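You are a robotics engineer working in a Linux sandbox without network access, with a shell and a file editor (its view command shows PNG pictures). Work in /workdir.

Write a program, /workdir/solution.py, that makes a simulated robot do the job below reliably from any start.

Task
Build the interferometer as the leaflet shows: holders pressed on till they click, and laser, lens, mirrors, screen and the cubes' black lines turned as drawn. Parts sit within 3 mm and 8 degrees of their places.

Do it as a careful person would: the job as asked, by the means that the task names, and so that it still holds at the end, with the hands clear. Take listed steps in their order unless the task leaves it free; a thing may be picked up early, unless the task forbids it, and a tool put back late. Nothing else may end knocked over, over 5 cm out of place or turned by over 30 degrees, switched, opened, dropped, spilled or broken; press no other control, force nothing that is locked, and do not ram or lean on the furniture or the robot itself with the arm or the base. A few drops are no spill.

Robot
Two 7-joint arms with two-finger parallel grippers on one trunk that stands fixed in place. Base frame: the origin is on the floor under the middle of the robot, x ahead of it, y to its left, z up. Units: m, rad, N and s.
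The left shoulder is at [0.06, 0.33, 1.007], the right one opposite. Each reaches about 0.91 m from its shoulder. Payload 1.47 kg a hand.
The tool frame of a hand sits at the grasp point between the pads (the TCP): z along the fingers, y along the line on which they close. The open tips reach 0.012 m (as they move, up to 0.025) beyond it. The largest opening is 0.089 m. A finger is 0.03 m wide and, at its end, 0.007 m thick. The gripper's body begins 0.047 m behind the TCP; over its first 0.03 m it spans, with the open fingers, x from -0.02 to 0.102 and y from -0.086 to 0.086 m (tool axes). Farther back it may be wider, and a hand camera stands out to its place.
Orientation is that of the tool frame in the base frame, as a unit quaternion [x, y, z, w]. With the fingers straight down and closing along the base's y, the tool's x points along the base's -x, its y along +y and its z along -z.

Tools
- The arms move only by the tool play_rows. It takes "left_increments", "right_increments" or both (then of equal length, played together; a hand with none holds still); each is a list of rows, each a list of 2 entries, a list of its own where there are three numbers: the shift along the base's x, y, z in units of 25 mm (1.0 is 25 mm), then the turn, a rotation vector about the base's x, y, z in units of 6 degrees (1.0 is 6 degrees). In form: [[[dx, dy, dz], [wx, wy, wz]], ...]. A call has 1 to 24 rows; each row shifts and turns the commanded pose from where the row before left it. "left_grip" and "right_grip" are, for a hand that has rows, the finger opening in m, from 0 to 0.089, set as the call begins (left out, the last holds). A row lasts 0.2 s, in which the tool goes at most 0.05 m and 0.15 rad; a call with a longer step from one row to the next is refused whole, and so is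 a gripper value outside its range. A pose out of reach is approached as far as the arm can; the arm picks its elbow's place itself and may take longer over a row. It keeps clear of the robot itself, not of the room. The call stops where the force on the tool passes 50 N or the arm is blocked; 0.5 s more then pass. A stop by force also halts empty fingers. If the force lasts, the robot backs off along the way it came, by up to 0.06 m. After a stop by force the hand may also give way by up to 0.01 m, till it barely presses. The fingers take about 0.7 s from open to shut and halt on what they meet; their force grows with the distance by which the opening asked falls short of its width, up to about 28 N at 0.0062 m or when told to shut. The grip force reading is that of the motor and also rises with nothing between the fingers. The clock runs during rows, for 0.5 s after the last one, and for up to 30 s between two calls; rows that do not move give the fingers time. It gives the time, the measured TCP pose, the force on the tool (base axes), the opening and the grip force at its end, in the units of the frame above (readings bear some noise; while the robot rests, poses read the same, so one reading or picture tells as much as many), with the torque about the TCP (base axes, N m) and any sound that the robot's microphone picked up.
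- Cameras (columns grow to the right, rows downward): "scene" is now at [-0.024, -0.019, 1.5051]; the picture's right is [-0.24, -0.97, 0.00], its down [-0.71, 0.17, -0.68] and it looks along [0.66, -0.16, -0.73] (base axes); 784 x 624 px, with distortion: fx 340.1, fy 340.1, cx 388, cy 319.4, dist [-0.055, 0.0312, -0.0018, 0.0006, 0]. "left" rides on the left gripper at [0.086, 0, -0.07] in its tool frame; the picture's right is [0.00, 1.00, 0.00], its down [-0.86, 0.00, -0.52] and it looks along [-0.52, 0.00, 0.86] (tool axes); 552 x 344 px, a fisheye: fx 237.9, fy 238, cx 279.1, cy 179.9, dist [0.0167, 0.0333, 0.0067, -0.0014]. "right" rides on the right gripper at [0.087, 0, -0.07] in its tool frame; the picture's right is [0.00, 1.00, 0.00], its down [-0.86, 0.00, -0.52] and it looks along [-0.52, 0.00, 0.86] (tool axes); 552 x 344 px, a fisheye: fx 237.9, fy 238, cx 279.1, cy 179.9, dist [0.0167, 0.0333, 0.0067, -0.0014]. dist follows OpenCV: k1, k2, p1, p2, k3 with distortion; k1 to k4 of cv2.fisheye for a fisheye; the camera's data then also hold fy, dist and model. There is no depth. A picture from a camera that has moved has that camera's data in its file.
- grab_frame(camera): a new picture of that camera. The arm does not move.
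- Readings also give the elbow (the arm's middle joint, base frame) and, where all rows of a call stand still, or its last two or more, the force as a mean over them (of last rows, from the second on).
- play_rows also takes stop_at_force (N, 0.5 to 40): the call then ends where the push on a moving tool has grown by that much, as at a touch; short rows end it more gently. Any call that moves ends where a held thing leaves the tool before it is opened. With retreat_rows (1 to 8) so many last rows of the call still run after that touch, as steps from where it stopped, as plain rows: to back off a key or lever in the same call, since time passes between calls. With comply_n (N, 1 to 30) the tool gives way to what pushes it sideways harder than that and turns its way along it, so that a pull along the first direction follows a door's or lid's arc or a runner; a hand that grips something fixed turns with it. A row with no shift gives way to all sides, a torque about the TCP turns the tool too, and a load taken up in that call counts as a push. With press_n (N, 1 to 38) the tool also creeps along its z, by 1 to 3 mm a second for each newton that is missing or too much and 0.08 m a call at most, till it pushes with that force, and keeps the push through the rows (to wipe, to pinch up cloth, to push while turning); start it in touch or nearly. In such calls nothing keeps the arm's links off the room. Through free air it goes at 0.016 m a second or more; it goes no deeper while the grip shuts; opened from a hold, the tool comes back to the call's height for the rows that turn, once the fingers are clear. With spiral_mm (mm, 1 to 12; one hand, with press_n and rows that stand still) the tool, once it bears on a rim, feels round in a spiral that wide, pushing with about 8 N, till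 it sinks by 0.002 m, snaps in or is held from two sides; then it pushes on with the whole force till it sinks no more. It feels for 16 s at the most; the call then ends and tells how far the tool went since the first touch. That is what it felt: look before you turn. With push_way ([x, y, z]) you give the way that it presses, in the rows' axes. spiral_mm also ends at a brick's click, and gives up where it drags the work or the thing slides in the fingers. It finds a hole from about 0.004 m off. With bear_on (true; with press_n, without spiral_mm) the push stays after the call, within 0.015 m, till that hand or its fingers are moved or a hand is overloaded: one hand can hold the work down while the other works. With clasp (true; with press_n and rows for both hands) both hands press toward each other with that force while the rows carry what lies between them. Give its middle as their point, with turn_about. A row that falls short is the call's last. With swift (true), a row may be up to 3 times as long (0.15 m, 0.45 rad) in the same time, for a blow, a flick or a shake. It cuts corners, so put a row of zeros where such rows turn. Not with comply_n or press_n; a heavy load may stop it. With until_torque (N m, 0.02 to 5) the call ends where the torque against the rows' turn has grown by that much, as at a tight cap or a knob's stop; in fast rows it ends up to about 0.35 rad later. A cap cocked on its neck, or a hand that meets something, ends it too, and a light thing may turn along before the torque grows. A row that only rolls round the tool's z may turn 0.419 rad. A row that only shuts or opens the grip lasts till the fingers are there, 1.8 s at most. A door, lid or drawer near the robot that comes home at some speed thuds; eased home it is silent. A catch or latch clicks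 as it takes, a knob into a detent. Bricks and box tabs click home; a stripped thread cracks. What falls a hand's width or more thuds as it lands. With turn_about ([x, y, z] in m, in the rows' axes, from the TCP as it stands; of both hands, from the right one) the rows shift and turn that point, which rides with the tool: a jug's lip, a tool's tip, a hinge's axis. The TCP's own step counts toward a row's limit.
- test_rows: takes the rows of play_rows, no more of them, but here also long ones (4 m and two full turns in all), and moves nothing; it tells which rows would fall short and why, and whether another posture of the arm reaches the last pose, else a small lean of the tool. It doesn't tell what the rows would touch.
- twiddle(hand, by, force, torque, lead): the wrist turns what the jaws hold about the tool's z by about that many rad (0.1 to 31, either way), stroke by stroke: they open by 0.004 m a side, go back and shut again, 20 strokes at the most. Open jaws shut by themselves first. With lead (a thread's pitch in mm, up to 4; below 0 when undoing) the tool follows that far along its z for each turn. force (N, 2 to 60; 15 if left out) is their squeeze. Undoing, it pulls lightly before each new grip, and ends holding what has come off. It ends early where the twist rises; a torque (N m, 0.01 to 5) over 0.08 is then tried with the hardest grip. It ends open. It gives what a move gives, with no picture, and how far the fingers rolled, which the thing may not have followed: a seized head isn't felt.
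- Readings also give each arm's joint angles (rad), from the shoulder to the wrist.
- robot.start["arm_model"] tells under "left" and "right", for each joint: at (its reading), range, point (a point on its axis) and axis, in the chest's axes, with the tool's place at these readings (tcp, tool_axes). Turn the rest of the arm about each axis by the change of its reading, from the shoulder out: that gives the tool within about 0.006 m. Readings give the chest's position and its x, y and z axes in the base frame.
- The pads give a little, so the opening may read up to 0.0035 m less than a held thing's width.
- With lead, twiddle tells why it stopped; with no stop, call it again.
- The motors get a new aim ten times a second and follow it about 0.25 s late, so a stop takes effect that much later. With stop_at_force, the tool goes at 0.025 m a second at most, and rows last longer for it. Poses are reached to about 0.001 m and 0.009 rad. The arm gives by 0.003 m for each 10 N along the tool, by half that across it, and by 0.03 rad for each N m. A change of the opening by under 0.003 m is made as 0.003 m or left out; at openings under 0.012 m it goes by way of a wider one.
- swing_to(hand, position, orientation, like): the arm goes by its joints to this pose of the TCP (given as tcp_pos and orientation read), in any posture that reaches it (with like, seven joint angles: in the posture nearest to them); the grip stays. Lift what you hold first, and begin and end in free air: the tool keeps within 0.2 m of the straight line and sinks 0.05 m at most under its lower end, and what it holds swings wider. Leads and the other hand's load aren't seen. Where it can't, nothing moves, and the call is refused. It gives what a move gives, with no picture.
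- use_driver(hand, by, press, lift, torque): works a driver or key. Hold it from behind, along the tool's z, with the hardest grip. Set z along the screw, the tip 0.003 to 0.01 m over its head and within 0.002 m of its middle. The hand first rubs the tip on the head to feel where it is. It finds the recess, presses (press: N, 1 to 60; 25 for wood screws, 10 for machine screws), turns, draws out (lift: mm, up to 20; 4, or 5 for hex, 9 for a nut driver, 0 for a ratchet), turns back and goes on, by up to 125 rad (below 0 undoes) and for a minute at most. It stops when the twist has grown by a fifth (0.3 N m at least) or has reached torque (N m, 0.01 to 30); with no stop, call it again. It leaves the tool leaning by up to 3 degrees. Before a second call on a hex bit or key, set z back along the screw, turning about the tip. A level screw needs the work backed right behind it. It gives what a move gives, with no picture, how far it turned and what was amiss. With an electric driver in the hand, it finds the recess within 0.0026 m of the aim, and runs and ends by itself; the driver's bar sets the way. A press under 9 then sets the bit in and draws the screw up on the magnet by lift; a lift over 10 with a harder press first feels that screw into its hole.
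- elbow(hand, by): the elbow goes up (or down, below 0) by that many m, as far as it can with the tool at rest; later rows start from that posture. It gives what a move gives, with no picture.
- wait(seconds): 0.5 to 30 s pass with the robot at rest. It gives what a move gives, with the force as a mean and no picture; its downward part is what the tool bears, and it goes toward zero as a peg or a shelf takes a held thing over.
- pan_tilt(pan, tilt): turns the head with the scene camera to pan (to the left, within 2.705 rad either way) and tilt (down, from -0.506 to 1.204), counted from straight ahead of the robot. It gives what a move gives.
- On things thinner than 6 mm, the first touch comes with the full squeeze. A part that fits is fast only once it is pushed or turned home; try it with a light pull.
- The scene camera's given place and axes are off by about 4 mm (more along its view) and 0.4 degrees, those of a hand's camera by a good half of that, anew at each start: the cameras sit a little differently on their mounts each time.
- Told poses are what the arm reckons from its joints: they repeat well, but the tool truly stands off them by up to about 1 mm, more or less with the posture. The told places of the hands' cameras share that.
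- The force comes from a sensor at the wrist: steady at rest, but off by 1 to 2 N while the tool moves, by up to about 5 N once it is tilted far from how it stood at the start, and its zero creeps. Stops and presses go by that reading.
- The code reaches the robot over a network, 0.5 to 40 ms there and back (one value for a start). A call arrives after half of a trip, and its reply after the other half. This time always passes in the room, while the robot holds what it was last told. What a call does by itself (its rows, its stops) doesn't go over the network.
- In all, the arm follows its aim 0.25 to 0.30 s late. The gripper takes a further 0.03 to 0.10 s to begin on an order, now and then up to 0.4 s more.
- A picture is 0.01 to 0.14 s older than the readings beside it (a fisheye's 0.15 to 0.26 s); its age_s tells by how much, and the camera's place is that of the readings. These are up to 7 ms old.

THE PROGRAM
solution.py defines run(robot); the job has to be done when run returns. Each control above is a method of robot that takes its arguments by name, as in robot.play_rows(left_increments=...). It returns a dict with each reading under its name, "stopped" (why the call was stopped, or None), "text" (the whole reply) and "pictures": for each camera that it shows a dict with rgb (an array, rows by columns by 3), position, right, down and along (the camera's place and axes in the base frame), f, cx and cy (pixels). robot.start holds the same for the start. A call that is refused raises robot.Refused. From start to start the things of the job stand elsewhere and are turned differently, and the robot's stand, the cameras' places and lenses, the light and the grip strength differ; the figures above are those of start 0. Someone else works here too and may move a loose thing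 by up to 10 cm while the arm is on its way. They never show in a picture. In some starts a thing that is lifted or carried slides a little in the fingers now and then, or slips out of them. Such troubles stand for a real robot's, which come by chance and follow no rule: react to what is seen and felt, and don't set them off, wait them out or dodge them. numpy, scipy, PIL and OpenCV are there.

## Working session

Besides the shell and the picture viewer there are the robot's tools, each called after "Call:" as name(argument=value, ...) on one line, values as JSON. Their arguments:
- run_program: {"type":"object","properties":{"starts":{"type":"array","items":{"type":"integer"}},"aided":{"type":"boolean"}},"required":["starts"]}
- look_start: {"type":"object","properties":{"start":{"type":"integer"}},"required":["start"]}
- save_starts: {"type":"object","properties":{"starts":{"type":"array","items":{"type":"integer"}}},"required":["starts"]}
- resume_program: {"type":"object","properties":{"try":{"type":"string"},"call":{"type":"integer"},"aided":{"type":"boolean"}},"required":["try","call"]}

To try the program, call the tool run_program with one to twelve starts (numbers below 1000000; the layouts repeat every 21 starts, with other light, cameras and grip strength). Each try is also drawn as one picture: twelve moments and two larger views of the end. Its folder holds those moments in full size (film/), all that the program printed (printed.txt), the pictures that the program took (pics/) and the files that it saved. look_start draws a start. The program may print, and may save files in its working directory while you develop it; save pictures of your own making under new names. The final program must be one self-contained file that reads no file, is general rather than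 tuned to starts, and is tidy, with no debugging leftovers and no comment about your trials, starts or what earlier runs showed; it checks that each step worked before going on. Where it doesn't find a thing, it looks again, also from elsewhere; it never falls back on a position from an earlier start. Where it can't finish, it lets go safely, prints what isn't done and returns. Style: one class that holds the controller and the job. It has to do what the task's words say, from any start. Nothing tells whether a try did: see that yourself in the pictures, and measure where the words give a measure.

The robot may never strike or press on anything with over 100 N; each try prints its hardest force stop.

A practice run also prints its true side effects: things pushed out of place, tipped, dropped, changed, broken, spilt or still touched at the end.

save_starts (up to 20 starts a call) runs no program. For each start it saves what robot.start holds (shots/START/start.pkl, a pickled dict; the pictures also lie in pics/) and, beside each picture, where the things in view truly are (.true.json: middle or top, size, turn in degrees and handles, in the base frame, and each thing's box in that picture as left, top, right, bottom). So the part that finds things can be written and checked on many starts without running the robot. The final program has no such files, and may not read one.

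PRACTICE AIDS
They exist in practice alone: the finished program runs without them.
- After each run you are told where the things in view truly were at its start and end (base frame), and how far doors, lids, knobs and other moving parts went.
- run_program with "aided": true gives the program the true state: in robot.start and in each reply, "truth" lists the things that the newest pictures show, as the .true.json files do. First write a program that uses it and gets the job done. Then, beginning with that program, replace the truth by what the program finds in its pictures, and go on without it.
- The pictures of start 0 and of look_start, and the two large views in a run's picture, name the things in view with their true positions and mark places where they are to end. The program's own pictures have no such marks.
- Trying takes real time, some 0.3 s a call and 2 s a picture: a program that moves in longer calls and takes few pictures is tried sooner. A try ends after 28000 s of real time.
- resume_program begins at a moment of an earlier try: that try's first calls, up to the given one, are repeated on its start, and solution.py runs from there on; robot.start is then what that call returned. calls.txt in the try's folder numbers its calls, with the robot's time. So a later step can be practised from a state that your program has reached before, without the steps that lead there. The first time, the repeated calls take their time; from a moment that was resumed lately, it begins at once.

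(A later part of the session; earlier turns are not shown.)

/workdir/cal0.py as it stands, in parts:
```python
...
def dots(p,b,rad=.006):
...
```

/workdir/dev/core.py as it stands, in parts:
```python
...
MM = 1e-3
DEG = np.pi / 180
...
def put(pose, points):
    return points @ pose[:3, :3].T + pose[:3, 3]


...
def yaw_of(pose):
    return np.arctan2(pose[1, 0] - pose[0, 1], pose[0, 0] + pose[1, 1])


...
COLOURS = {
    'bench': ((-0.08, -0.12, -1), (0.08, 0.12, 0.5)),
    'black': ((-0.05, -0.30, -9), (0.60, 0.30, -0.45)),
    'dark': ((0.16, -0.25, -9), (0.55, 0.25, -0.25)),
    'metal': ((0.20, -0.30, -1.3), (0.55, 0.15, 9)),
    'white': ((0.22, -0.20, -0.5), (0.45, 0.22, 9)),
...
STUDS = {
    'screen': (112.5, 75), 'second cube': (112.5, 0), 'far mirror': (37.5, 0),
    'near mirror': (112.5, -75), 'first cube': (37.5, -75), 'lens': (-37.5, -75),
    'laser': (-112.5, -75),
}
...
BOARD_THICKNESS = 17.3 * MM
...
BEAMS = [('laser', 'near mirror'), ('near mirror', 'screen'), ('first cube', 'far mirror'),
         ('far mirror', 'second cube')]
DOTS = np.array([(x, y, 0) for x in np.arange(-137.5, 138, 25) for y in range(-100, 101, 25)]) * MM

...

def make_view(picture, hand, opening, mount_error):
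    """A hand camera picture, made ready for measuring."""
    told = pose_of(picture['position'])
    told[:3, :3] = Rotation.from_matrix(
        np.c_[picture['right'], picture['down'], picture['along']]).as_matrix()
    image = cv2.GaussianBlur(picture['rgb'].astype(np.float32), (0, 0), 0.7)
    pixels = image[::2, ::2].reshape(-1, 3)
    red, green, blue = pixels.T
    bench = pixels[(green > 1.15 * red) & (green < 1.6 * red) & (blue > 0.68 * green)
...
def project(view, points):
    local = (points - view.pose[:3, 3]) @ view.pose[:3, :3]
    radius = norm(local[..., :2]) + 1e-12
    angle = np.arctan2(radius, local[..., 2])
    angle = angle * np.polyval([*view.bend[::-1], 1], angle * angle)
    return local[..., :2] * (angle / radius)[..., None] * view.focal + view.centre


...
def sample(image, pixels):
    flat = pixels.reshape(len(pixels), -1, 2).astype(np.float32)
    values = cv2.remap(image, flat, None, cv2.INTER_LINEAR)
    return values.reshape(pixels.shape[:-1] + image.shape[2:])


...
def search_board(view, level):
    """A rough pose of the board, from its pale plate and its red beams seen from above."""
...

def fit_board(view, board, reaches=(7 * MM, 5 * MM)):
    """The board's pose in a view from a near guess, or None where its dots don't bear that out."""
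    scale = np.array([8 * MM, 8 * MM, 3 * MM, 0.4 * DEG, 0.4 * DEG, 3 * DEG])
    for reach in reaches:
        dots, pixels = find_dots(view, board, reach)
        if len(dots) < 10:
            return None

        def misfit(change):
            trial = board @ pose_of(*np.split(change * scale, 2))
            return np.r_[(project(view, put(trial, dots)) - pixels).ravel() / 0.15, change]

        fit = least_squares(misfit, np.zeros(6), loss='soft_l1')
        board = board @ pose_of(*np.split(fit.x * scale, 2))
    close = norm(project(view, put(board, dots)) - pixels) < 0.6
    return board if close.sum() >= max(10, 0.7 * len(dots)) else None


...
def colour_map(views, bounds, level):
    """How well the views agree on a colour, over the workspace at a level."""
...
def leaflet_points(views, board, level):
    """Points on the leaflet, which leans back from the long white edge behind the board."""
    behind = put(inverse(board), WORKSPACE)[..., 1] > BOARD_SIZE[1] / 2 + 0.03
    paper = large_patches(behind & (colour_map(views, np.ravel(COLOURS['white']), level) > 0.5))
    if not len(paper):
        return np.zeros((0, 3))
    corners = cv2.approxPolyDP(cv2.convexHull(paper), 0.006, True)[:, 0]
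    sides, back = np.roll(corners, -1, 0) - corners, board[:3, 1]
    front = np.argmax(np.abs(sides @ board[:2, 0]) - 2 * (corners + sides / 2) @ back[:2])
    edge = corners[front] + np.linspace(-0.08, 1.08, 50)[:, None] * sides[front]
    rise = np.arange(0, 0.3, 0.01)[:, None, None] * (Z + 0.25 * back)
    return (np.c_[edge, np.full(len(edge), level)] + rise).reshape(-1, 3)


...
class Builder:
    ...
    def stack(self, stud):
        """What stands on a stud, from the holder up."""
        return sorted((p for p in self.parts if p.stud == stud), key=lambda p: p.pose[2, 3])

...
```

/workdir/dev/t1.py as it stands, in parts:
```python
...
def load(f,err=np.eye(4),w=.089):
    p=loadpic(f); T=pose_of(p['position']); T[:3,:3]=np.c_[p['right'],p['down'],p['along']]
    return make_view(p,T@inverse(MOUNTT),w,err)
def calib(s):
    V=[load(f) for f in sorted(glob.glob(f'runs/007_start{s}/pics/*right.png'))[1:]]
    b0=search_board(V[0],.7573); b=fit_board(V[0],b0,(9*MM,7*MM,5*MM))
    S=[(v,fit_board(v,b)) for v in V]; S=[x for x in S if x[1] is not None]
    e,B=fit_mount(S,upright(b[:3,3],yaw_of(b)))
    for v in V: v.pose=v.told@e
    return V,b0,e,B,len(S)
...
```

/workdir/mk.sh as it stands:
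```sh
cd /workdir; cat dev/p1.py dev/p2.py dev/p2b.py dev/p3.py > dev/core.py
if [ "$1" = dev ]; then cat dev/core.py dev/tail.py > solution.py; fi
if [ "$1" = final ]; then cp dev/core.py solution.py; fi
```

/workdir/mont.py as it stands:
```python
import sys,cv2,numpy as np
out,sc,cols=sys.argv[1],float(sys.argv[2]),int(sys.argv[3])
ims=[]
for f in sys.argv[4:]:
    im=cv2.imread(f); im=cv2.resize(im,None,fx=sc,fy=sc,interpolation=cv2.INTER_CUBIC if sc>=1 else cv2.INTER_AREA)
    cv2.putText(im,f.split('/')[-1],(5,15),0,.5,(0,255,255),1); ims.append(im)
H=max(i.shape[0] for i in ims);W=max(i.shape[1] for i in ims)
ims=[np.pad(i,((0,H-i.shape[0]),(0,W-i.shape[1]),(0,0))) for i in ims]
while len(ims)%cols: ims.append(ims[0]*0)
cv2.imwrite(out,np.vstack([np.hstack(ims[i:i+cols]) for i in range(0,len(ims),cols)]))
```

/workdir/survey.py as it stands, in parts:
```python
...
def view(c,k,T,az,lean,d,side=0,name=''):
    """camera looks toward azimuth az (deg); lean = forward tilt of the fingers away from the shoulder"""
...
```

```bash
cd /workdir && ls runs/009_start26; cat runs/009_start26/log.txt | cut -c1-220
```

```text
calls.txt
film
film.png
log.txt
pics
printed.txt
solution.py
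state_021.pkl
  #1 t3.8 0 [292.5 -425.2 1002.2] e [0.0 0.0 0.0] F [0.0 0.1 -0.2] M [-0.01 0.00 0.00] w88.8 q7 2.42  
- calibrate
  #2 t7.2 0 [659.9 -269.8 1049.9] e [367.4 155.4 47.7] F [-0.2 0.3 0.4] M [-0.06 0.00 -0.01] w88.8 q7 0.19  
  #3 t8.4 3 [659.8 -270.3 1049.7] e [-0.2 -0.3 -0.3] F [-0.2 0.3 0.3] M [-0.05 0.00 -0.01] w88.8 q7 0.18  right joints allow a turn about the tool's z of: [2.967, -3.316]
  #4 pic right
  #5 t14.3 19 [621.6 -299.0 921.9] e [0.3 -0.1 0.8] F [0.1 0.0 -0.1] M [-0.01 0.02 0.00] w88.8 q7 2.05  right joints allow a turn about the tool's z of: [1.047, -5.585]
  #6 pic right
  #7 t19.7 24 [621.7 -299.0 922.5] e [0.4 -0.1 1.4] F [0.0 -0.1 0.0] M [0.01 0.01 -0.01] w88.8 q7 -0.94  right joints allow a turn about the tool's z of: [4.189, -2.618]
  #8 t21.5 6 [621.4 -298.7 922.3] e [0.1 0.2 1.2] F [0.1 -0.1 -0.1] M [0.01 0.02 -0.01] w88.8 q7 -1.31  right joints allow a turn about the tool's z of: [4.538, -2.094]
  #9 pic right
  #10 t25.6 17 [621.5 -298.8 921.9] e [0.2 0.1 0.8] F [0.0 0.0 -0.1] M [-0.01 0.01 0.00] w88.8 q7 0.35  right joints allow a turn about the tool's z of: [2.793, -3.84]
  #11 pic right
  #12 t27.8 5 [621.2 -298.7 793.6] e [-0.1 0.2 0.7] F [-0.1 0.0 -0.1] M [-0.01 -0.01 0.00] w20.0 q7 0.41  right joints allow a turn about the tool's z of: [3.316, -3.84]
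  #13 t30.2 10 [622.6 -299.1 782.0] e [1.3 -0.2 5.1] F [-0.2 -0.2 0.6] M [0.00 0.01 0.01] w20.0 q7 0.41 {'stop_at_force': 3} right joints allow a turn about the tool's z of: [3.316, -4.014] stopped in row 9 (right hand):
    mount (0.7 -0.0 4.0 | -0.0 -0.1 -0.1) board (669.4 -309.9 757.1 | -0.0 -0.0 -102.7)
- survey
  #14 t33.6 14 [707.0 -84.3 941.0] e [-1.0 -0.4 0.3] F [-0.1 0.1 0.0] M [-0.02 -0.01 0.00] w88.8 q7 0.16  right joints allow a turn about the tool's z of: [3.142, -3.491]
  #15 pic right
  #16 t36.2 10 [491.0 -254.1 940.8] e [-1.0 0.3 0.1] F [-0.1 0.4 0.2] M [-0.06 0.01 -0.01] w88.8 q7 -0.08  right joints allow a turn about the tool's z of: [3.84, -2.967]
  #17 pic right
  #18 t39.1 11 [494.9 -548.7 940.7] e [-1.0 -0.2 0.0] F [-0.1 0.2 -0.1] M [-0.04 0.00 -0.01] w88.8 q7 0.00  right joints allow a turn about the tool's z of: [2.967, -2.967]
  #19 pic right
  #20 t41.4 8 [678.4 -553.3 940.3] e [-0.1 -0.3 -0.4] F [0.0 0.0 0.2] M [-0.02 0.02 0.00] w88.8 q7 0.06  right joints allow a turn about the tool's z of: [3.316, -3.316]
  #21 pic right
    parts cube ta:0.64 cube ta:0.64 screen :0.56 laser:0.69 mirror :0.61 mirror :0.60 beam sp:0.50 beam sp:0.47 laser c:0.67 kinemat:0.46 kinemat:0.42 holder:0.56 holder:0.54 holder:0.54 holder:0.53 holder:0.50 holder:0.
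== build holder screen
- approach holder screen
  #22 t74.2 11 [729.7 -562.5 828.0] e [-0.4 -0.2 0.5] F [-0.1 0.2 0.0] M [-0.03 -0.01 -0.01] w38.9 q7 -0.59  right joints allow a turn about the tool's z of: [4.014, -2.618]
  #23 pic right
    like holder 0.67
    locate holder 0.67 (0.2 0.2 0.2 | 0.0 -0.1 1.9)
    plan lean 8 width 25.0 turn 90 cost 1.0
- take holder
  #24 t75.3 2 [730.5 -561.4 815.7] e [0.2 0.7 -0.0] F [-0.1 0.2 0.0] M [-0.03 -0.01 0.00] w38.9 q7 -0.59  right joints allow a turn about the tool's z of: [4.014, -2.618]
  #25 t77.9 10 [730.5 -562.3 773.2] e [0.2 -0.2 -0.2] F [0.0 0.2 -0.1] M [-0.03 0.01 0.00] w38.9 q7 -0.60 {'stop_at_force': 6} right joints allow a turn about the tool's z of: [4.014, -2.618]
  #26 t78.8 2 [730.5 -562.3 773.4] e [0.2 -0.2 -0.0] F [0.0 0.1 0.0] M [-0.02 0.00 -0.01] w38.9 q7 -0.60  right joints allow a turn about the tool's z of: [4.014, -2.618]
  #27 t80.2 3 [730.6 -562.3 773.4] e [0.2 -0.1 -0.0] F [0.1 0.0 -0.1] M [-0.04 0.01 0.00] w25.7 q7 -0.60  right joints allow a turn about the tool's z of: [4.014, -2.618]
  #28 t81.4 3 [729.9 -562.2 783.3] e [-0.4 -0.1 0.4] F [0.0 0.1 -0.6] M [-0.02 0.01 -0.02] w25.7 q7 -0.60  right joints allow a turn about the tool's z of: [4.014, -2.618]
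- fit screen
  #29 t85.1 16 [717.4 -435.8 820.0] e [0.5 0.4 -0.1] F [0.2 0.2 -0.5] M [-0.03 0.04 0.00] w25.7 q7 -0.12  right joints allow a turn about the tool's z of: [3.665, -3.316]
  #30 pic right
    board change (-4.5 0.5 0.1 | -0.1 -0.0 0.4)
    like holder 0.59
    like holder 0.67
    grip change (-3.5 0.1 3.1 | 0.1 2.6 0.0) contact [-3.1 0.1 3.1]
  #31 t86.7 3 [722.4 -431.6 805.2] e [-0.1 -0.3 -0.3] F [0.0 0.2 -0.6] M [-0.02 0.02 0.00] w25.7 q7 -0.10  right joints allow a turn about the tool's z of: [3.491, -3.316]
- press
  #32 t88.3 5 [722.6 -431.5 793.0] e [0.1 -0.0 -0.1] F [0.0 0.0 -0.6] M [0.01 0.01 0.00] w25.7 q7 -0.10 {'stop_at_force': 4} right joints allow a turn about the tool's z of: [3.665, -3.316]
  #33 t89.4 3 [722.3 -430.7 790.8] e [1.3 0.6 2.7] F [-0.4 0.0 2.6] M [-0.02 0.00 0.00] w25.7 q7 -0.10  right joints allow a turn about the tool's z of: [3.665, -3.316]
  #34 t90.6 3 [721.5 -431.1 790.0] e [2.1 -0.0 6.9] F [-0.6 0.4 7.0] M [0.09 0.06 -0.03] w25.7 q7 -0.10  right joints allow a turn about the tool's z of: [3.665, -3.316]
  #35 t91.8 3 [721.5 -431.1 790.0] e [3.6 -0.3 11.9] F [-1.1 0.1 13.4] M [0.01 0.14 -0.02] w25.7 q7 -0.10  right joints allow a turn about the tool's z of: [3.665, -3.316]
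  #36 t92.9 3 [721.4 -431.1 789.9] e [5.2 -0.5 16.8] F [-2.6 0.9 19.8] M [0.00 0.16 -0.07] w25.7 q7 -0.10  right joints allow a turn about the tool's z of: [3.665, -3.316]
  #37 t94.1 3 [721.6 -430.9 787.7] e [7.3 -0.6 19.6] F [-0.6 0.1 21.2] M [-0.06 0.02 -0.11] w25.7 q7 -0.09  right joints allow a turn about the tool's z of: [3.665, -3.316]
  #38 t95.3 3 [721.6 -430.9 787.7] e [8.8 -0.8 24.6] F [-2.9 -0.1 27.1] M [0.02 0.18 -0.07] w25.7 q7 -0.10  right joints allow a turn about the tool's z of: [3.665, -3.316]
  #39 t96.4 3 [721.5 -430.9 787.6] e [10.1 -0.9 27.5] F [-0.4 0.1 29.7] M [0.02 0.18 -0.05] w25.7 q7 -0.10  right joints allow a turn about the tool's z of: [3.665, -3.316]
  #40 t97.6 3 [721.4 -430.9 787.6] e [10.9 -1.1 30.5] F [-0.6 -0.2 33.2] M [0.02 0.19 -0.05] w25.7 q7 -0.09  right joints allow a turn about the tool's z of: [3.665, -3.316]
  #41 t98.8 3 [721.4 -430.9 787.5] e [11.9 -1.1 33.4] F [-2.8 1.0 37.3] M [0.01 0.22 -0.08] w25.7 q7 -0.09  right joints allow a turn about the tool's z of: [3.665, -3.316]
  #42 t100.5 3 [721.8 -431.1 787.5] e [13.6 -1.6 36.4] F [-1.0 0.4 2.5] M [-0.04 0.03 -0.03] w25.7 q7 -0.10  right joints allow a turn about the tool's z of: [3.665, -3.316] stops so far: 1 stopped in row 3 (right hand):
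  #43 t101.6 3 [721.9 -431.1 787.5] e [1.7 -0.3 5.0] F [-1.9 1.0 8.6] M [0.03 0.21 -0.01] w25.7 q7 -0.10  right joints allow a turn about the tool's z of: [3.665, -3.316] stops so far: 1
  #44 t102.8 3 [721.8 -431.1 787.6] e [3.4 -0.6 10.1] F [-2.0 0.4 13.7] M [0.05 0.30 -0.01] w25.7 q7 -0.09  right joints allow a turn about the tool's z of: [3.665, -3.316] stops so far: 1
  #45 t104.0 3 [721.7 -431.0 787.6] e [5.1 -0.8 15.1] F [-1.6 -0.2 18.7] M [0.04 0.37 0.00] w25.7 q7 -0.09  right joints allow a turn about the tool's z of: [3.665, -3.316] stops so far: 1
  #46 t105.1 3 [721.6 -431.1 787.5] e [6.7 -1.0 20.0] F [-2.7 0.4 24.6] M [0.16 0.45 -0.01] w25.7 q7 -0.10  right joints allow a turn about the tool's z of: [3.665, -3.316] stops so far: 1
  #47 t106.3 3 [721.5 -431.1 787.5] e [7.9 -1.2 23.0] F [-1.3 -0.3 27.4] M [0.13 0.45 0.01] w25.7 q7 -0.09  right joints allow a turn about the tool's z of: [3.665, -3.316] stops so far: 1
  #48 t107.5 3 [721.4 -431.1 787.5] e [8.9 -1.3 26.0] F [-1.1 0.2 30.5] M [0.17 0.50 -0.02] w25.7 q7 -0.09  right joints allow a turn about the tool's z of: [3.665, -3.316] stops so far: 1
  #49 t108.6 3 [721.4 -431.1 787.5] e [9.9 -1.4 29.0] F [-1.7 0.1 34.0] M [0.21 0.51 0.00] w25.7 q7 -0.09  right joints allow a turn about the tool's z of: [3.665, -3.316] stops so far: 1
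  #50 t109.8 3 [721.4 -431.1 787.5] e [11.1 -1.5 32.0] F [-2.5 -0.1 37.5] M [0.25 0.55 -0.03] w25.7 q7 -0.09  right joints allow a turn about the tool's z of: [3.665, -3.316] stops so far: 1
  #51 t111.0 3 [721.3 -431.1 787.5] e [12.2 -1.6 35.0] F [-2.5 0.5 40.8] M [0.28 0.57 -0.09] w25.7 q7 -0.09  right joints allow a turn about the tool's z of: [3.665, -3.316] stops so far: 1
  #52 t112.6 3 [721.6 -431.5 787.6] e [13.8 -2.2 38.1] F [-1.1 0.3 3.1] M [0.02 0.12 0.00] w25.7 q7 -0.10  right joints allow a turn about the tool's z of: [3.665, -3.316] stops so far: 2 stopped in row 3 (right hand): t
  #53 t113.8 3 [721.7 -431.5 787.7] e [1.7 -0.2 5.1] F [-1.0 0.0 8.6] M [-0.01 0.19 -0.01] w25.7 q7 -0.09  right joints allow a turn about the tool's z of: [3.665, -3.316] stops so far: 2
  #54 t115.0 3 [721.6 -431.5 787.7] e [3.3 -0.4 10.1] F [-2.1 0.6 14.3] M [0.04 0.29 -0.02] w25.7 q7 -0.10  right joints allow a turn about the tool's z of: [3.665, -3.316] stops so far: 2
  #55 t116.1 3 [721.5 -431.5 787.7] e [5.0 -0.7 15.1] F [-1.7 0.1 19.7] M [0.03 0.37 -0.01] w25.7 q7 -0.09  right joints allow a turn about the tool's z of: [3.665, -3.316] stops so far: 2
  #56 t117.3 3 [721.5 -431.5 787.6] e [6.7 -0.9 20.0] F [-2.7 0.9 25.4] M [0.06 0.47 -0.02] w25.7 q7 -0.09  right joints allow a turn about the tool's z of: [3.665, -3.316] stops so far: 2
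  #57 t118.5 3 [721.4 -431.4 787.7] e [7.9 -1.1 23.1] F [-1.7 0.2 27.9] M [0.05 0.49 -0.01] w25.7 q7 -0.09  right joints allow a turn about the tool's z of: [3.665, -3.316] stops so far: 2
  #58 t119.6 3 [721.3 -431.5 787.6] e [9.0 -1.3 26.0] F [-1.6 0.7 31.0] M [0.09 0.50 -0.01] w25.7 q7 -0.09  right joints allow a turn about the tool's z of: [3.665, -3.316] stops so far: 2
  #59 t120.8 3 [721.3 -431.5 787.6] e [10.1 -1.5 29.0] F [-2.0 0.5 34.4] M [0.11 0.55 -0.02] w25.7 q7 -0.09  right joints allow a turn about the tool's z of: [3.665, -3.316] stops so far: 2
  #60 t122.0 3 [721.2 -431.5 787.6] e [11.2 -1.7 32.0] F [-2.4 0.2 37.8] M [0.15 0.58 -0.01] w25.7 q7 -0.09  right joints allow a turn about the tool's z of: [3.665, -3.316] stops so far: 2
  #61 t123.1 3 [721.2 -431.5 787.5] e [12.4 -1.8 34.9] F [-2.7 -0.1 41.2] M [0.19 0.61 0.00] w25.7 q7 -0.09  right joints allow a turn about the tool's z of: [3.665, -3.316] stops so far: 2
!! press it does not go home
!! fit it does not go home
!! build it does not go home
Traceback (most recent call last):
  File "solution.py", line 1158, in run
    try: b.run()
         ~~~~~^^
  File "solution.py", line 1098, in run
    self.build(model, stud, turn)
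    ~~~~~~~~~~^^^^^^^^^^^^^^^^^^^
  File "solution.py", line 1145, in g
    try: r = f(self, *a, **k)
             ~^^^^^^^^^^^^^^^
  File "solution.py", line 1089, in build
    self.fit(stud, plan)
    ~~~~~~~~^^^^^^^^^^^^
  File "solution.py", line 1145, in g
    try: r = f(self, *a, **k)
             ~^^^^^^^^^^^^^^^
  File "solution.py", line 1056, in fit
    self.press(hand_for(seat(), 0), 43 if model is HOLDER else 18, model is HOLDER)
    ~~~~~~~~~~^^^^^^^^^^^^^^^^^^^^^^^^^^^^^^^^^^^^^^^^^^^^^^^^^^^^^^^^^^^^^^^^^^^^^
  File "solution.py", line 1145, in g
    try: r = f(self, *a, **k)
             ~^^^^^^^^^^^^^^^
  File "solution.py", line 1028, in press
    raise RuntimeError('it does not go home')
RuntimeError: it does not go home
```

View /workdir/runs/009_start26/film.png

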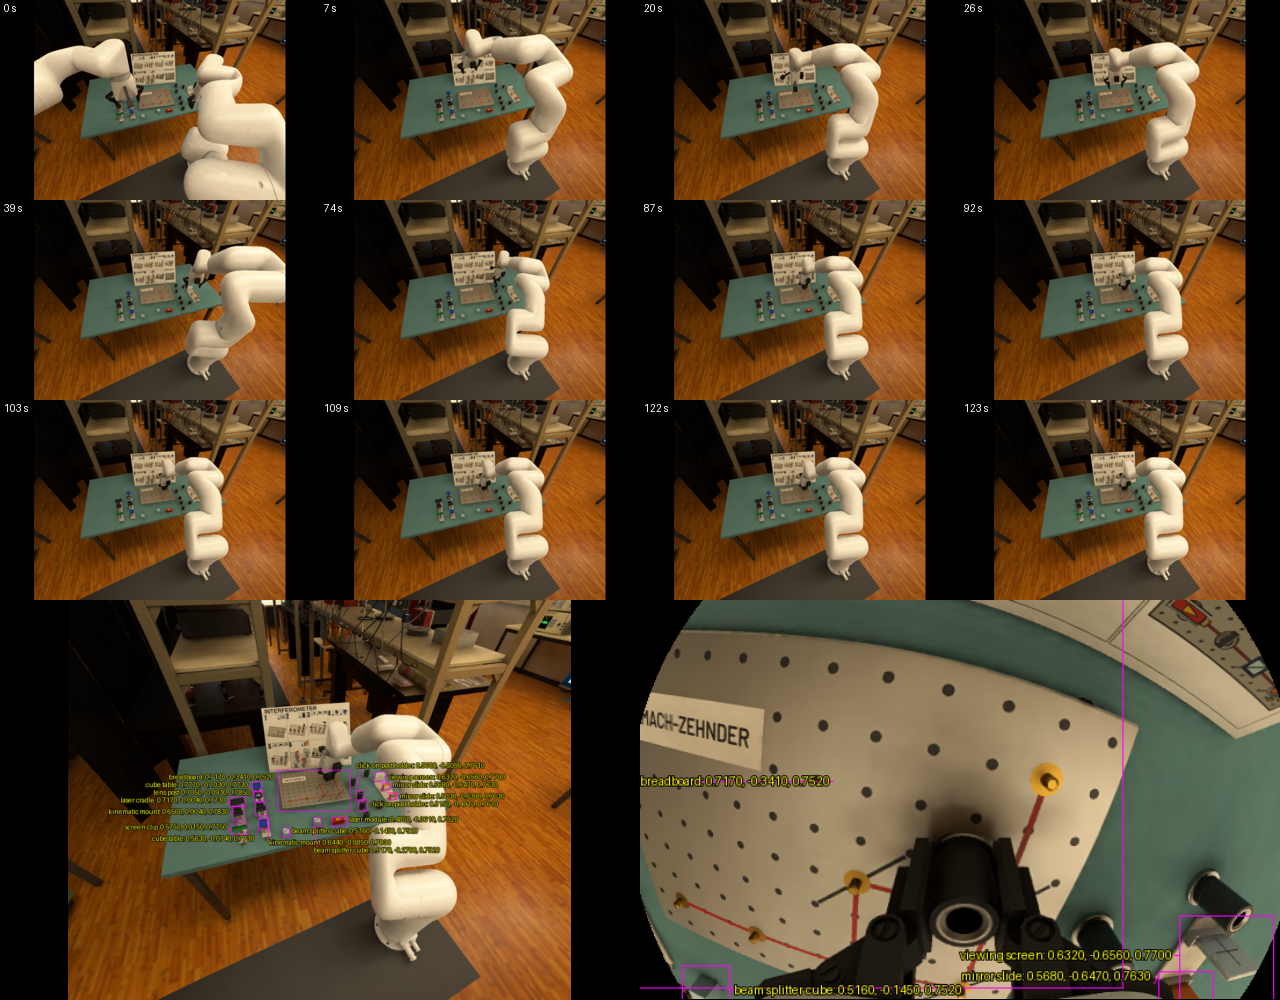

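```bash
cd /workdir && ls runs/009_start26/pics | grep png | tr '\n' ' '; cat runs/009_start26/pics/004_right.json | head -c 900; echo; grep -o "stopped in row.*" runs/009_start26/log.txt | head -3; head -c 1500 runs/009_start26/calls.txt; python3 mont.py v/a.png 0.8 3 runs/009_start26/pics/0{04,11,15,17,19,21,23,30}_right.png
```

```text
000_left.png 000_right.png 000_scene.png 005_right.png 008_right.png 012_right.png 015_right.png 020_right.png 022_right.png 025_right.png 027_right.png 030_right.png 038_right.png 
stopped in row 9 (right hand): the force on the tool changed by as much as was asked; the commanded pose now lies on the row's line, as
stopped in row 3 (right hand): the arm was blocked; the commanded pose is now the measured one
stopped in row 3 (right hand): the arm was blocked; the commanded pose is now the measured one
1 3.8 s play_rows
2 7.2 s swing_to
3 8.4 s play_rows
4 8.4 s grab_frame
5 14.3 s play_rows
6 14.3 s grab_frame
7 19.7 s play_rows
8 21.5 s play_rows
9 21.5 s grab_frame
10 25.6 s play_rows
11 25.6 s grab_frame
12 27.8 s play_rows
13 30.2 s play_rows
14 33.6 s play_rows
15 33.6 s grab_frame
16 36.2 s play_rows
17 36.3 s grab_frame
18 39.1 s play_rows
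19 39.1 s grab_frame
20 41.4 s play_rows
21 41.4 s grab_frame
22 74.2 s play_rows
23 74.2 s grab_frame
24 75.3 s play_rows
25 77.9 s play_rows
26 78.8 s play_rows
27 80.2 s play_rows
28 81.4 s play_rows
29 85.1 s play_rows
30 85.2 s grab_frame
31 86.7 s play_rows
32 88.3 s play_rows
33 89.4 s play_rows
34 90.6 s play_rows
35 91.8 s play_rows
36 92.9 s play_rows
37 94.1 s play_rows
38 95.3 s play_rows
39 96.4 s play_rows
40 97.6 s play_rows
41 98.8 s play_rows
42 100.5 s play_rows
43 101.6 s play_rows
44 102.8 s play_rows
45 104.0 s play_rows
46 105.1 s play_rows
47 106.3 s play_rows
48 107.5 s play_rows
49 108.6 s play_rows
50 109.8 s play_rows
51 111.0 s play_rows
52 112.6 s play_rows
53 113.8 s play_rows
54 115.0 s play_rows
55 116.1 s play_rows
56 117.3 s play_rows
57 118.5 s play_rows
58 119.6 s play_rows
59 120.8 s play_rows
60 122.0 s play_rows
61 123.1 s play_rowscat: runs/009_start26/pics/004_right.json: No such file or directory
[ WARN:0@0.012] global loadsave.cpp:275 findDecoder imread_('runs/009_start26/pics/004_right.png'): can't open/read file: check file path/integrity
Traceback (most recent call last):
  File "/workdir/mont.py", line 5, in <module>
    im=cv2.imread(f); im=cv2.resize(im,None,fx=sc,fy=sc,interpolation=cv2.INTER_CUBIC if sc>=1 else cv2.INTER_AREA)
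                         ~~~~~~~~~~^^^^^^^^^^^^^^^^^^^^^^^^^^^^^^^^^^^^^^^^^^^^^^^^^^^^^^^^^^^^^^^^^^^^^^^^^^^^^^^^
cv2.error: OpenCV(4.12.0) /io/opencv/modules/imgproc/src/resize.cpp:4208: error: (-215:Assertion failed) !ssize.empty() in function 'resize'
```

View /workdir/v/a.png

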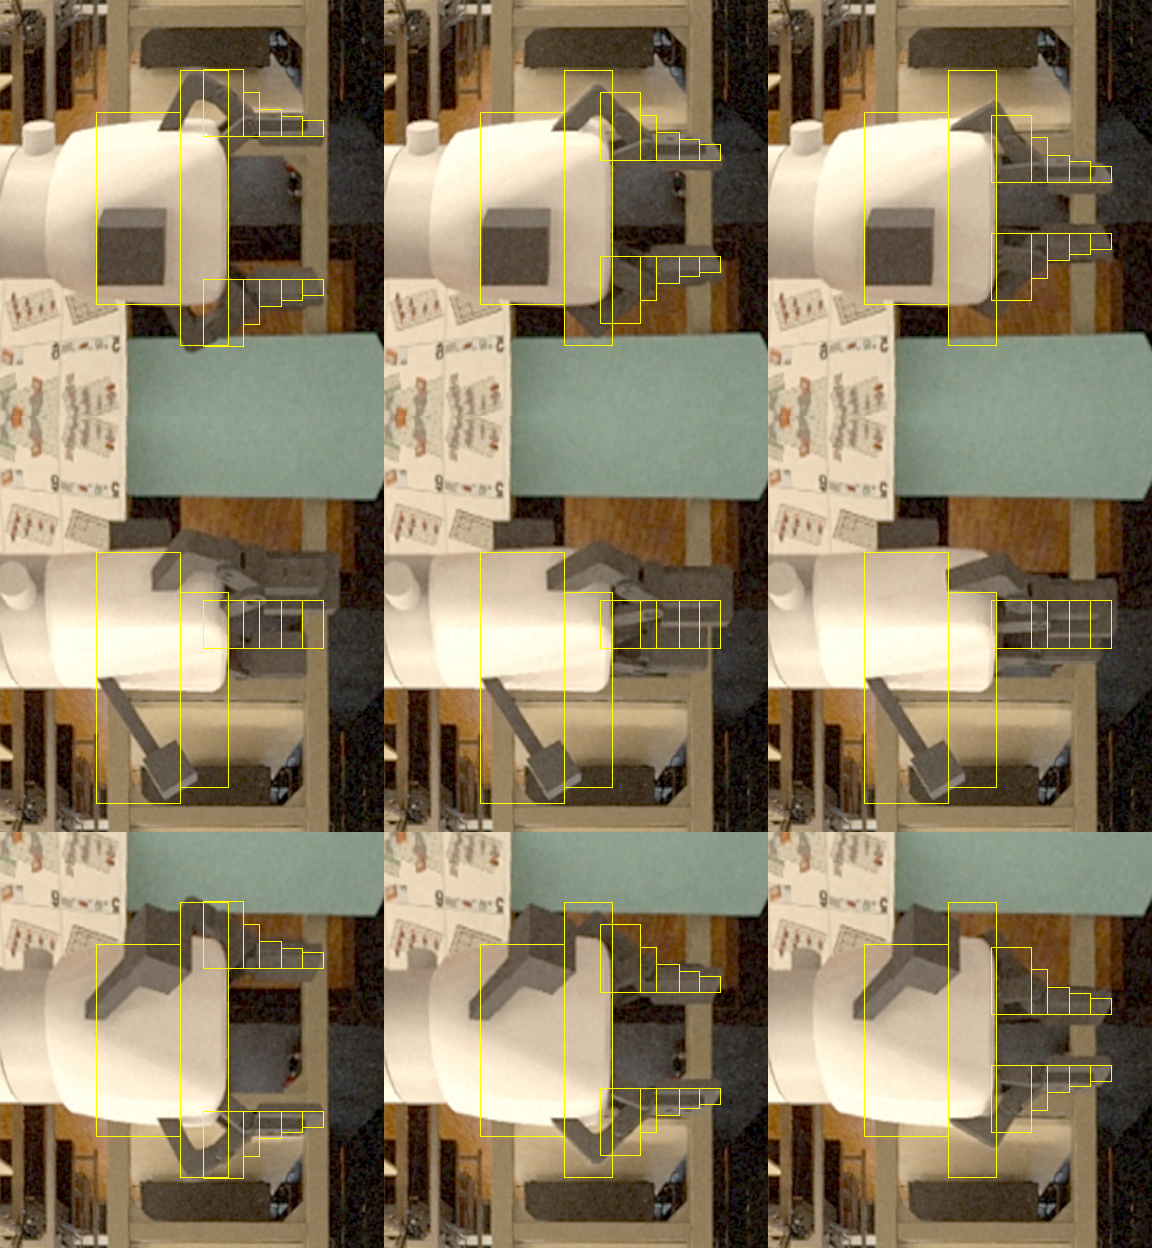

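```bash
cd /workdir && python3 mont.py v/a.png 0.8 3 runs/009_start26/pics/0{05,08,12,15,20,22,25,27,30,38}_right.png
```

```text
(no output)
```

View /workdir/v/a.png

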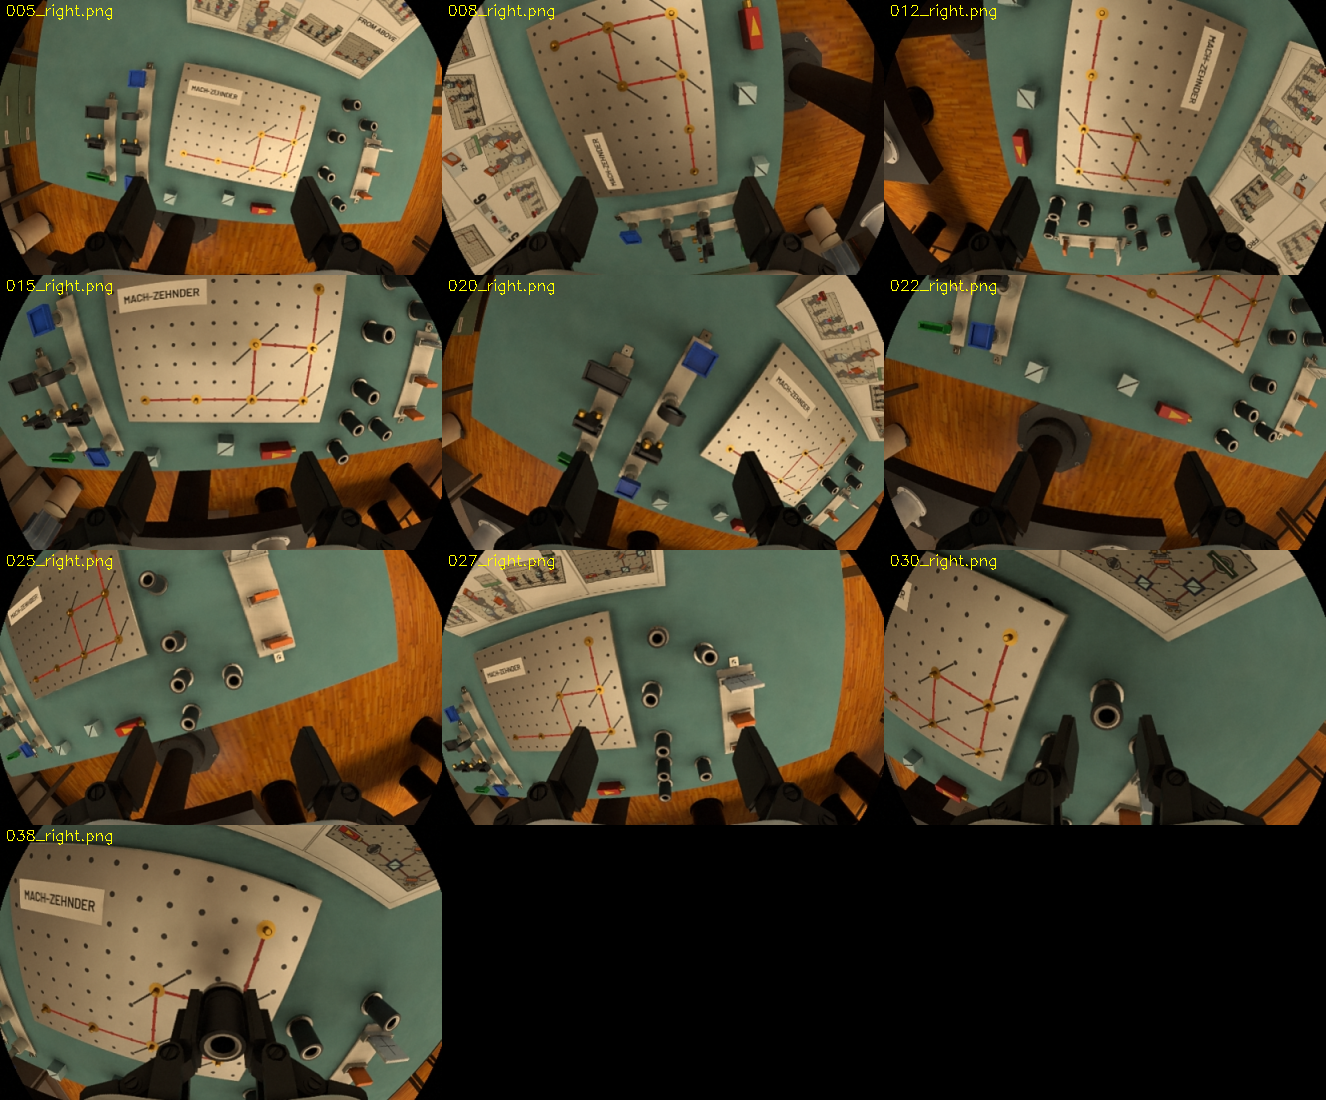

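```bash
cd /workdir && cat > dev/t11.py <<'EOF'
import sys,glob,json,time,pickle; sys.path[:0]=['/workdir','/workdir/dev']
from core import *
import t1
t1.make_view=make_view
ims=[]
for s in range(21,33):
    V,b0,e,B,n=t1.calib(s); level=B[2,3]-BOARD_THICKNESS
    m=colour_map(V,np.ravel(COLOURS['white']),level)
    im=cv2.cvtColor(np.uint8(m*255),cv2.COLOR_GRAY2BGR)
    L=leaflet_points(V,B,level)
    for p in L[L[:,2]<level+.001]:
        cv2.circle(im,(int((p[1]+.85)/.003),int((p[0]-.38)/.003)),1,(0,0,255),-1)
    ims.append(im[::-1,::-1])
cv2.imwrite('v/a.png',np.vstack([np.hstack(ims[i:i+3]) for i in (0,3,6,9)]))
EOF
python3 dev/t11.py
```

```text
(no output)
```

View /workdir/v/a.png

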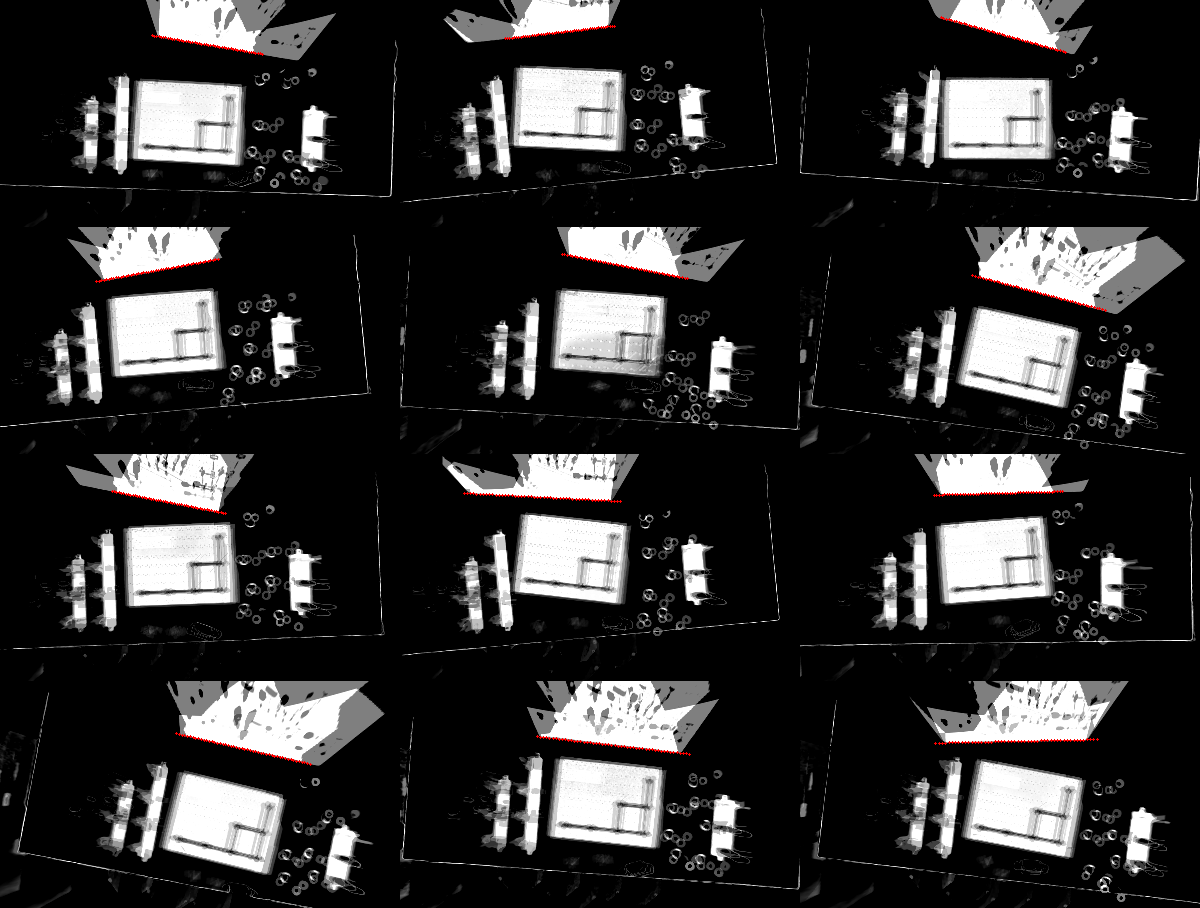

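```bash
cd /workdir && python3 - <<'EOF'
p=open('dev/p2.py').read()
p=p.replace("np.ravel(COLOURS['white']), level) > 0.5))","np.ravel(COLOURS['white']), level) > 0.4))").replace("cv2.convexHull(paper), 0.006, True","cv2.convexHull(paper), 0.008, True").replace("np.linspace(-0.08, 1.08, 50)","np.linspace(-0.03, 1.03, 50)")
open('dev/p2.py','w').write(p)
p=open('dev/p1.py').read()
p=p.replace('''DOTS = np.array(''','''BEAM_POINTS = np.array([(*point, 0) for start, end in BEAMS
                        for point in np.linspace(STUDS[start], STUDS[end], 25)]) * MM
DOTS = np.array(''')
p=p.replace('''def fit_board(view, board, reaches=(7 * MM, 5 * MM)):
    """The board's pose in a view from a near guess, or None where its dots don't bear that out."""''','''def beams_agree(view, board):
    """False where the red beams show that a pose of the board is off by whole rows of dots."""
    ticks = np.arange(-4, 5) * 25 * MM
    shifts = np.stack(np.broadcast_arrays(ticks[:, None], ticks, 0), -1).reshape(-1, 1, 1, 3)
    across = np.array([0, 1, -1])[:, None] * (X - Y) * 6 * MM
    pixels = project(view, put(board, shifts + BEAM_POINTS[:, None] + across))
    red = sample(view.tint, pixels)[..., 0]
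    line = np.clip((red[..., 0] - red[..., 1:].max(2)) / 0.2, 0, 1)
    scores = (line * sample(view.open, pixels).min(2)).sum(1)
    return scores.max() < 1.1 * scores[len(scores) // 2] + 5


def fit_board(view, board, reaches=(7 * MM, 5 * MM)):
    """The board's pose in a view from a near guess, or None where its marks don't bear that out."""''')
p=p.replace("    return board if close.sum() >= max(10, 0.7 * len(dots)) else None","    return board if close.sum() >= max(10, 0.7 * len(dots)) and beams_agree(view, board) else None")
open('dev/p1.py','w').write(p)
EOF
sh mk.sh; python3 dev/t11.py; cat > dev/t12.py <<'EOF'
import sys,glob,json,time,pickle; sys.path[:0]=['/workdir','/workdir/dev']
from core import *
import t1
t1.make_view=make_view
def sc(view, board):
    ticks = np.arange(-4, 5) * 25 * MM
    shifts = np.stack(np.broadcast_arrays(ticks[:, None], ticks, 0), -1).reshape(-1, 1, 1, 3)
    across = np.array([0, 1, -1])[:, None] * (X - Y) * 6 * MM
    pixels = project(view, put(board, shifts + BEAM_POINTS[:, None] + across))
    red = sample(view.tint, pixels)[..., 0]
    line = np.clip((red[..., 0] - red[..., 1:].max(2)) / 0.2, 0, 1)
    s = (line * sample(view.open, pixels).min(2)).sum(1)
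    return '%.0f/%.0f'%(s[40],np.delete(s,40).max())
for s in (21,22,25,26,30):
    V,b0,e,B,n=t1.calib(s); print(s,*[sc(v,B) for v in V])
st=pickle.load(open('runs/009_start26/state_021.pkl','rb'))
for n in ('020','022','025','027','030','038'):
    v=t1.load(f'runs/009_start26/pics/{n}_right.png',st['mount_error'],.089 if n<'030' else .03)
    r=search_board(v,.757); b=fit_board(v,r,(9*MM,7*MM,5*MM))
    print(n,fit_board(v,st['board']) is None,r[:2,3].round(3),round(yaw_of(r)/DEG),b is not None and (b[:3,3].round(4),sc(v,b)))
EOF
python3 dev/t12.py
```

```text
21 83/39 70/41 92/41 89/41 92/44 93/44
22 89/41 67/43 93/42 91/44 93/44 92/44
25 89/41 79/45 93/44 90/46 93/44 93/45
26 85/39 73/42 92/43 92/42 92/43 94/44
30 58/27 55/37 91/40 90/40 93/42 91/42
020 True [ 0.714 -0.34 ] -102 (array([ 0.7153, -0.3405,  0.7573]), '56/26')
022 True [ 0.714 -0.34 ] -102 (array([ 0.7149, -0.3398,  0.7568]), '71/42')
025 True [ 0.714 -0.34 ] -102 (array([ 0.7141, -0.3395,  0.7565]), '93/44')
027 True [ 0.714 -0.344] -102 (array([ 0.7139, -0.3406,  0.7566]), '79/40')
030 True [ 0.714 -0.34 ] -102 (array([ 0.714 , -0.3405,  0.7569]), '85/41')
038 True [ 0.714 -0.34 ] -102 (array([ 0.7145, -0.3408,  0.7571]), '35/23')
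```

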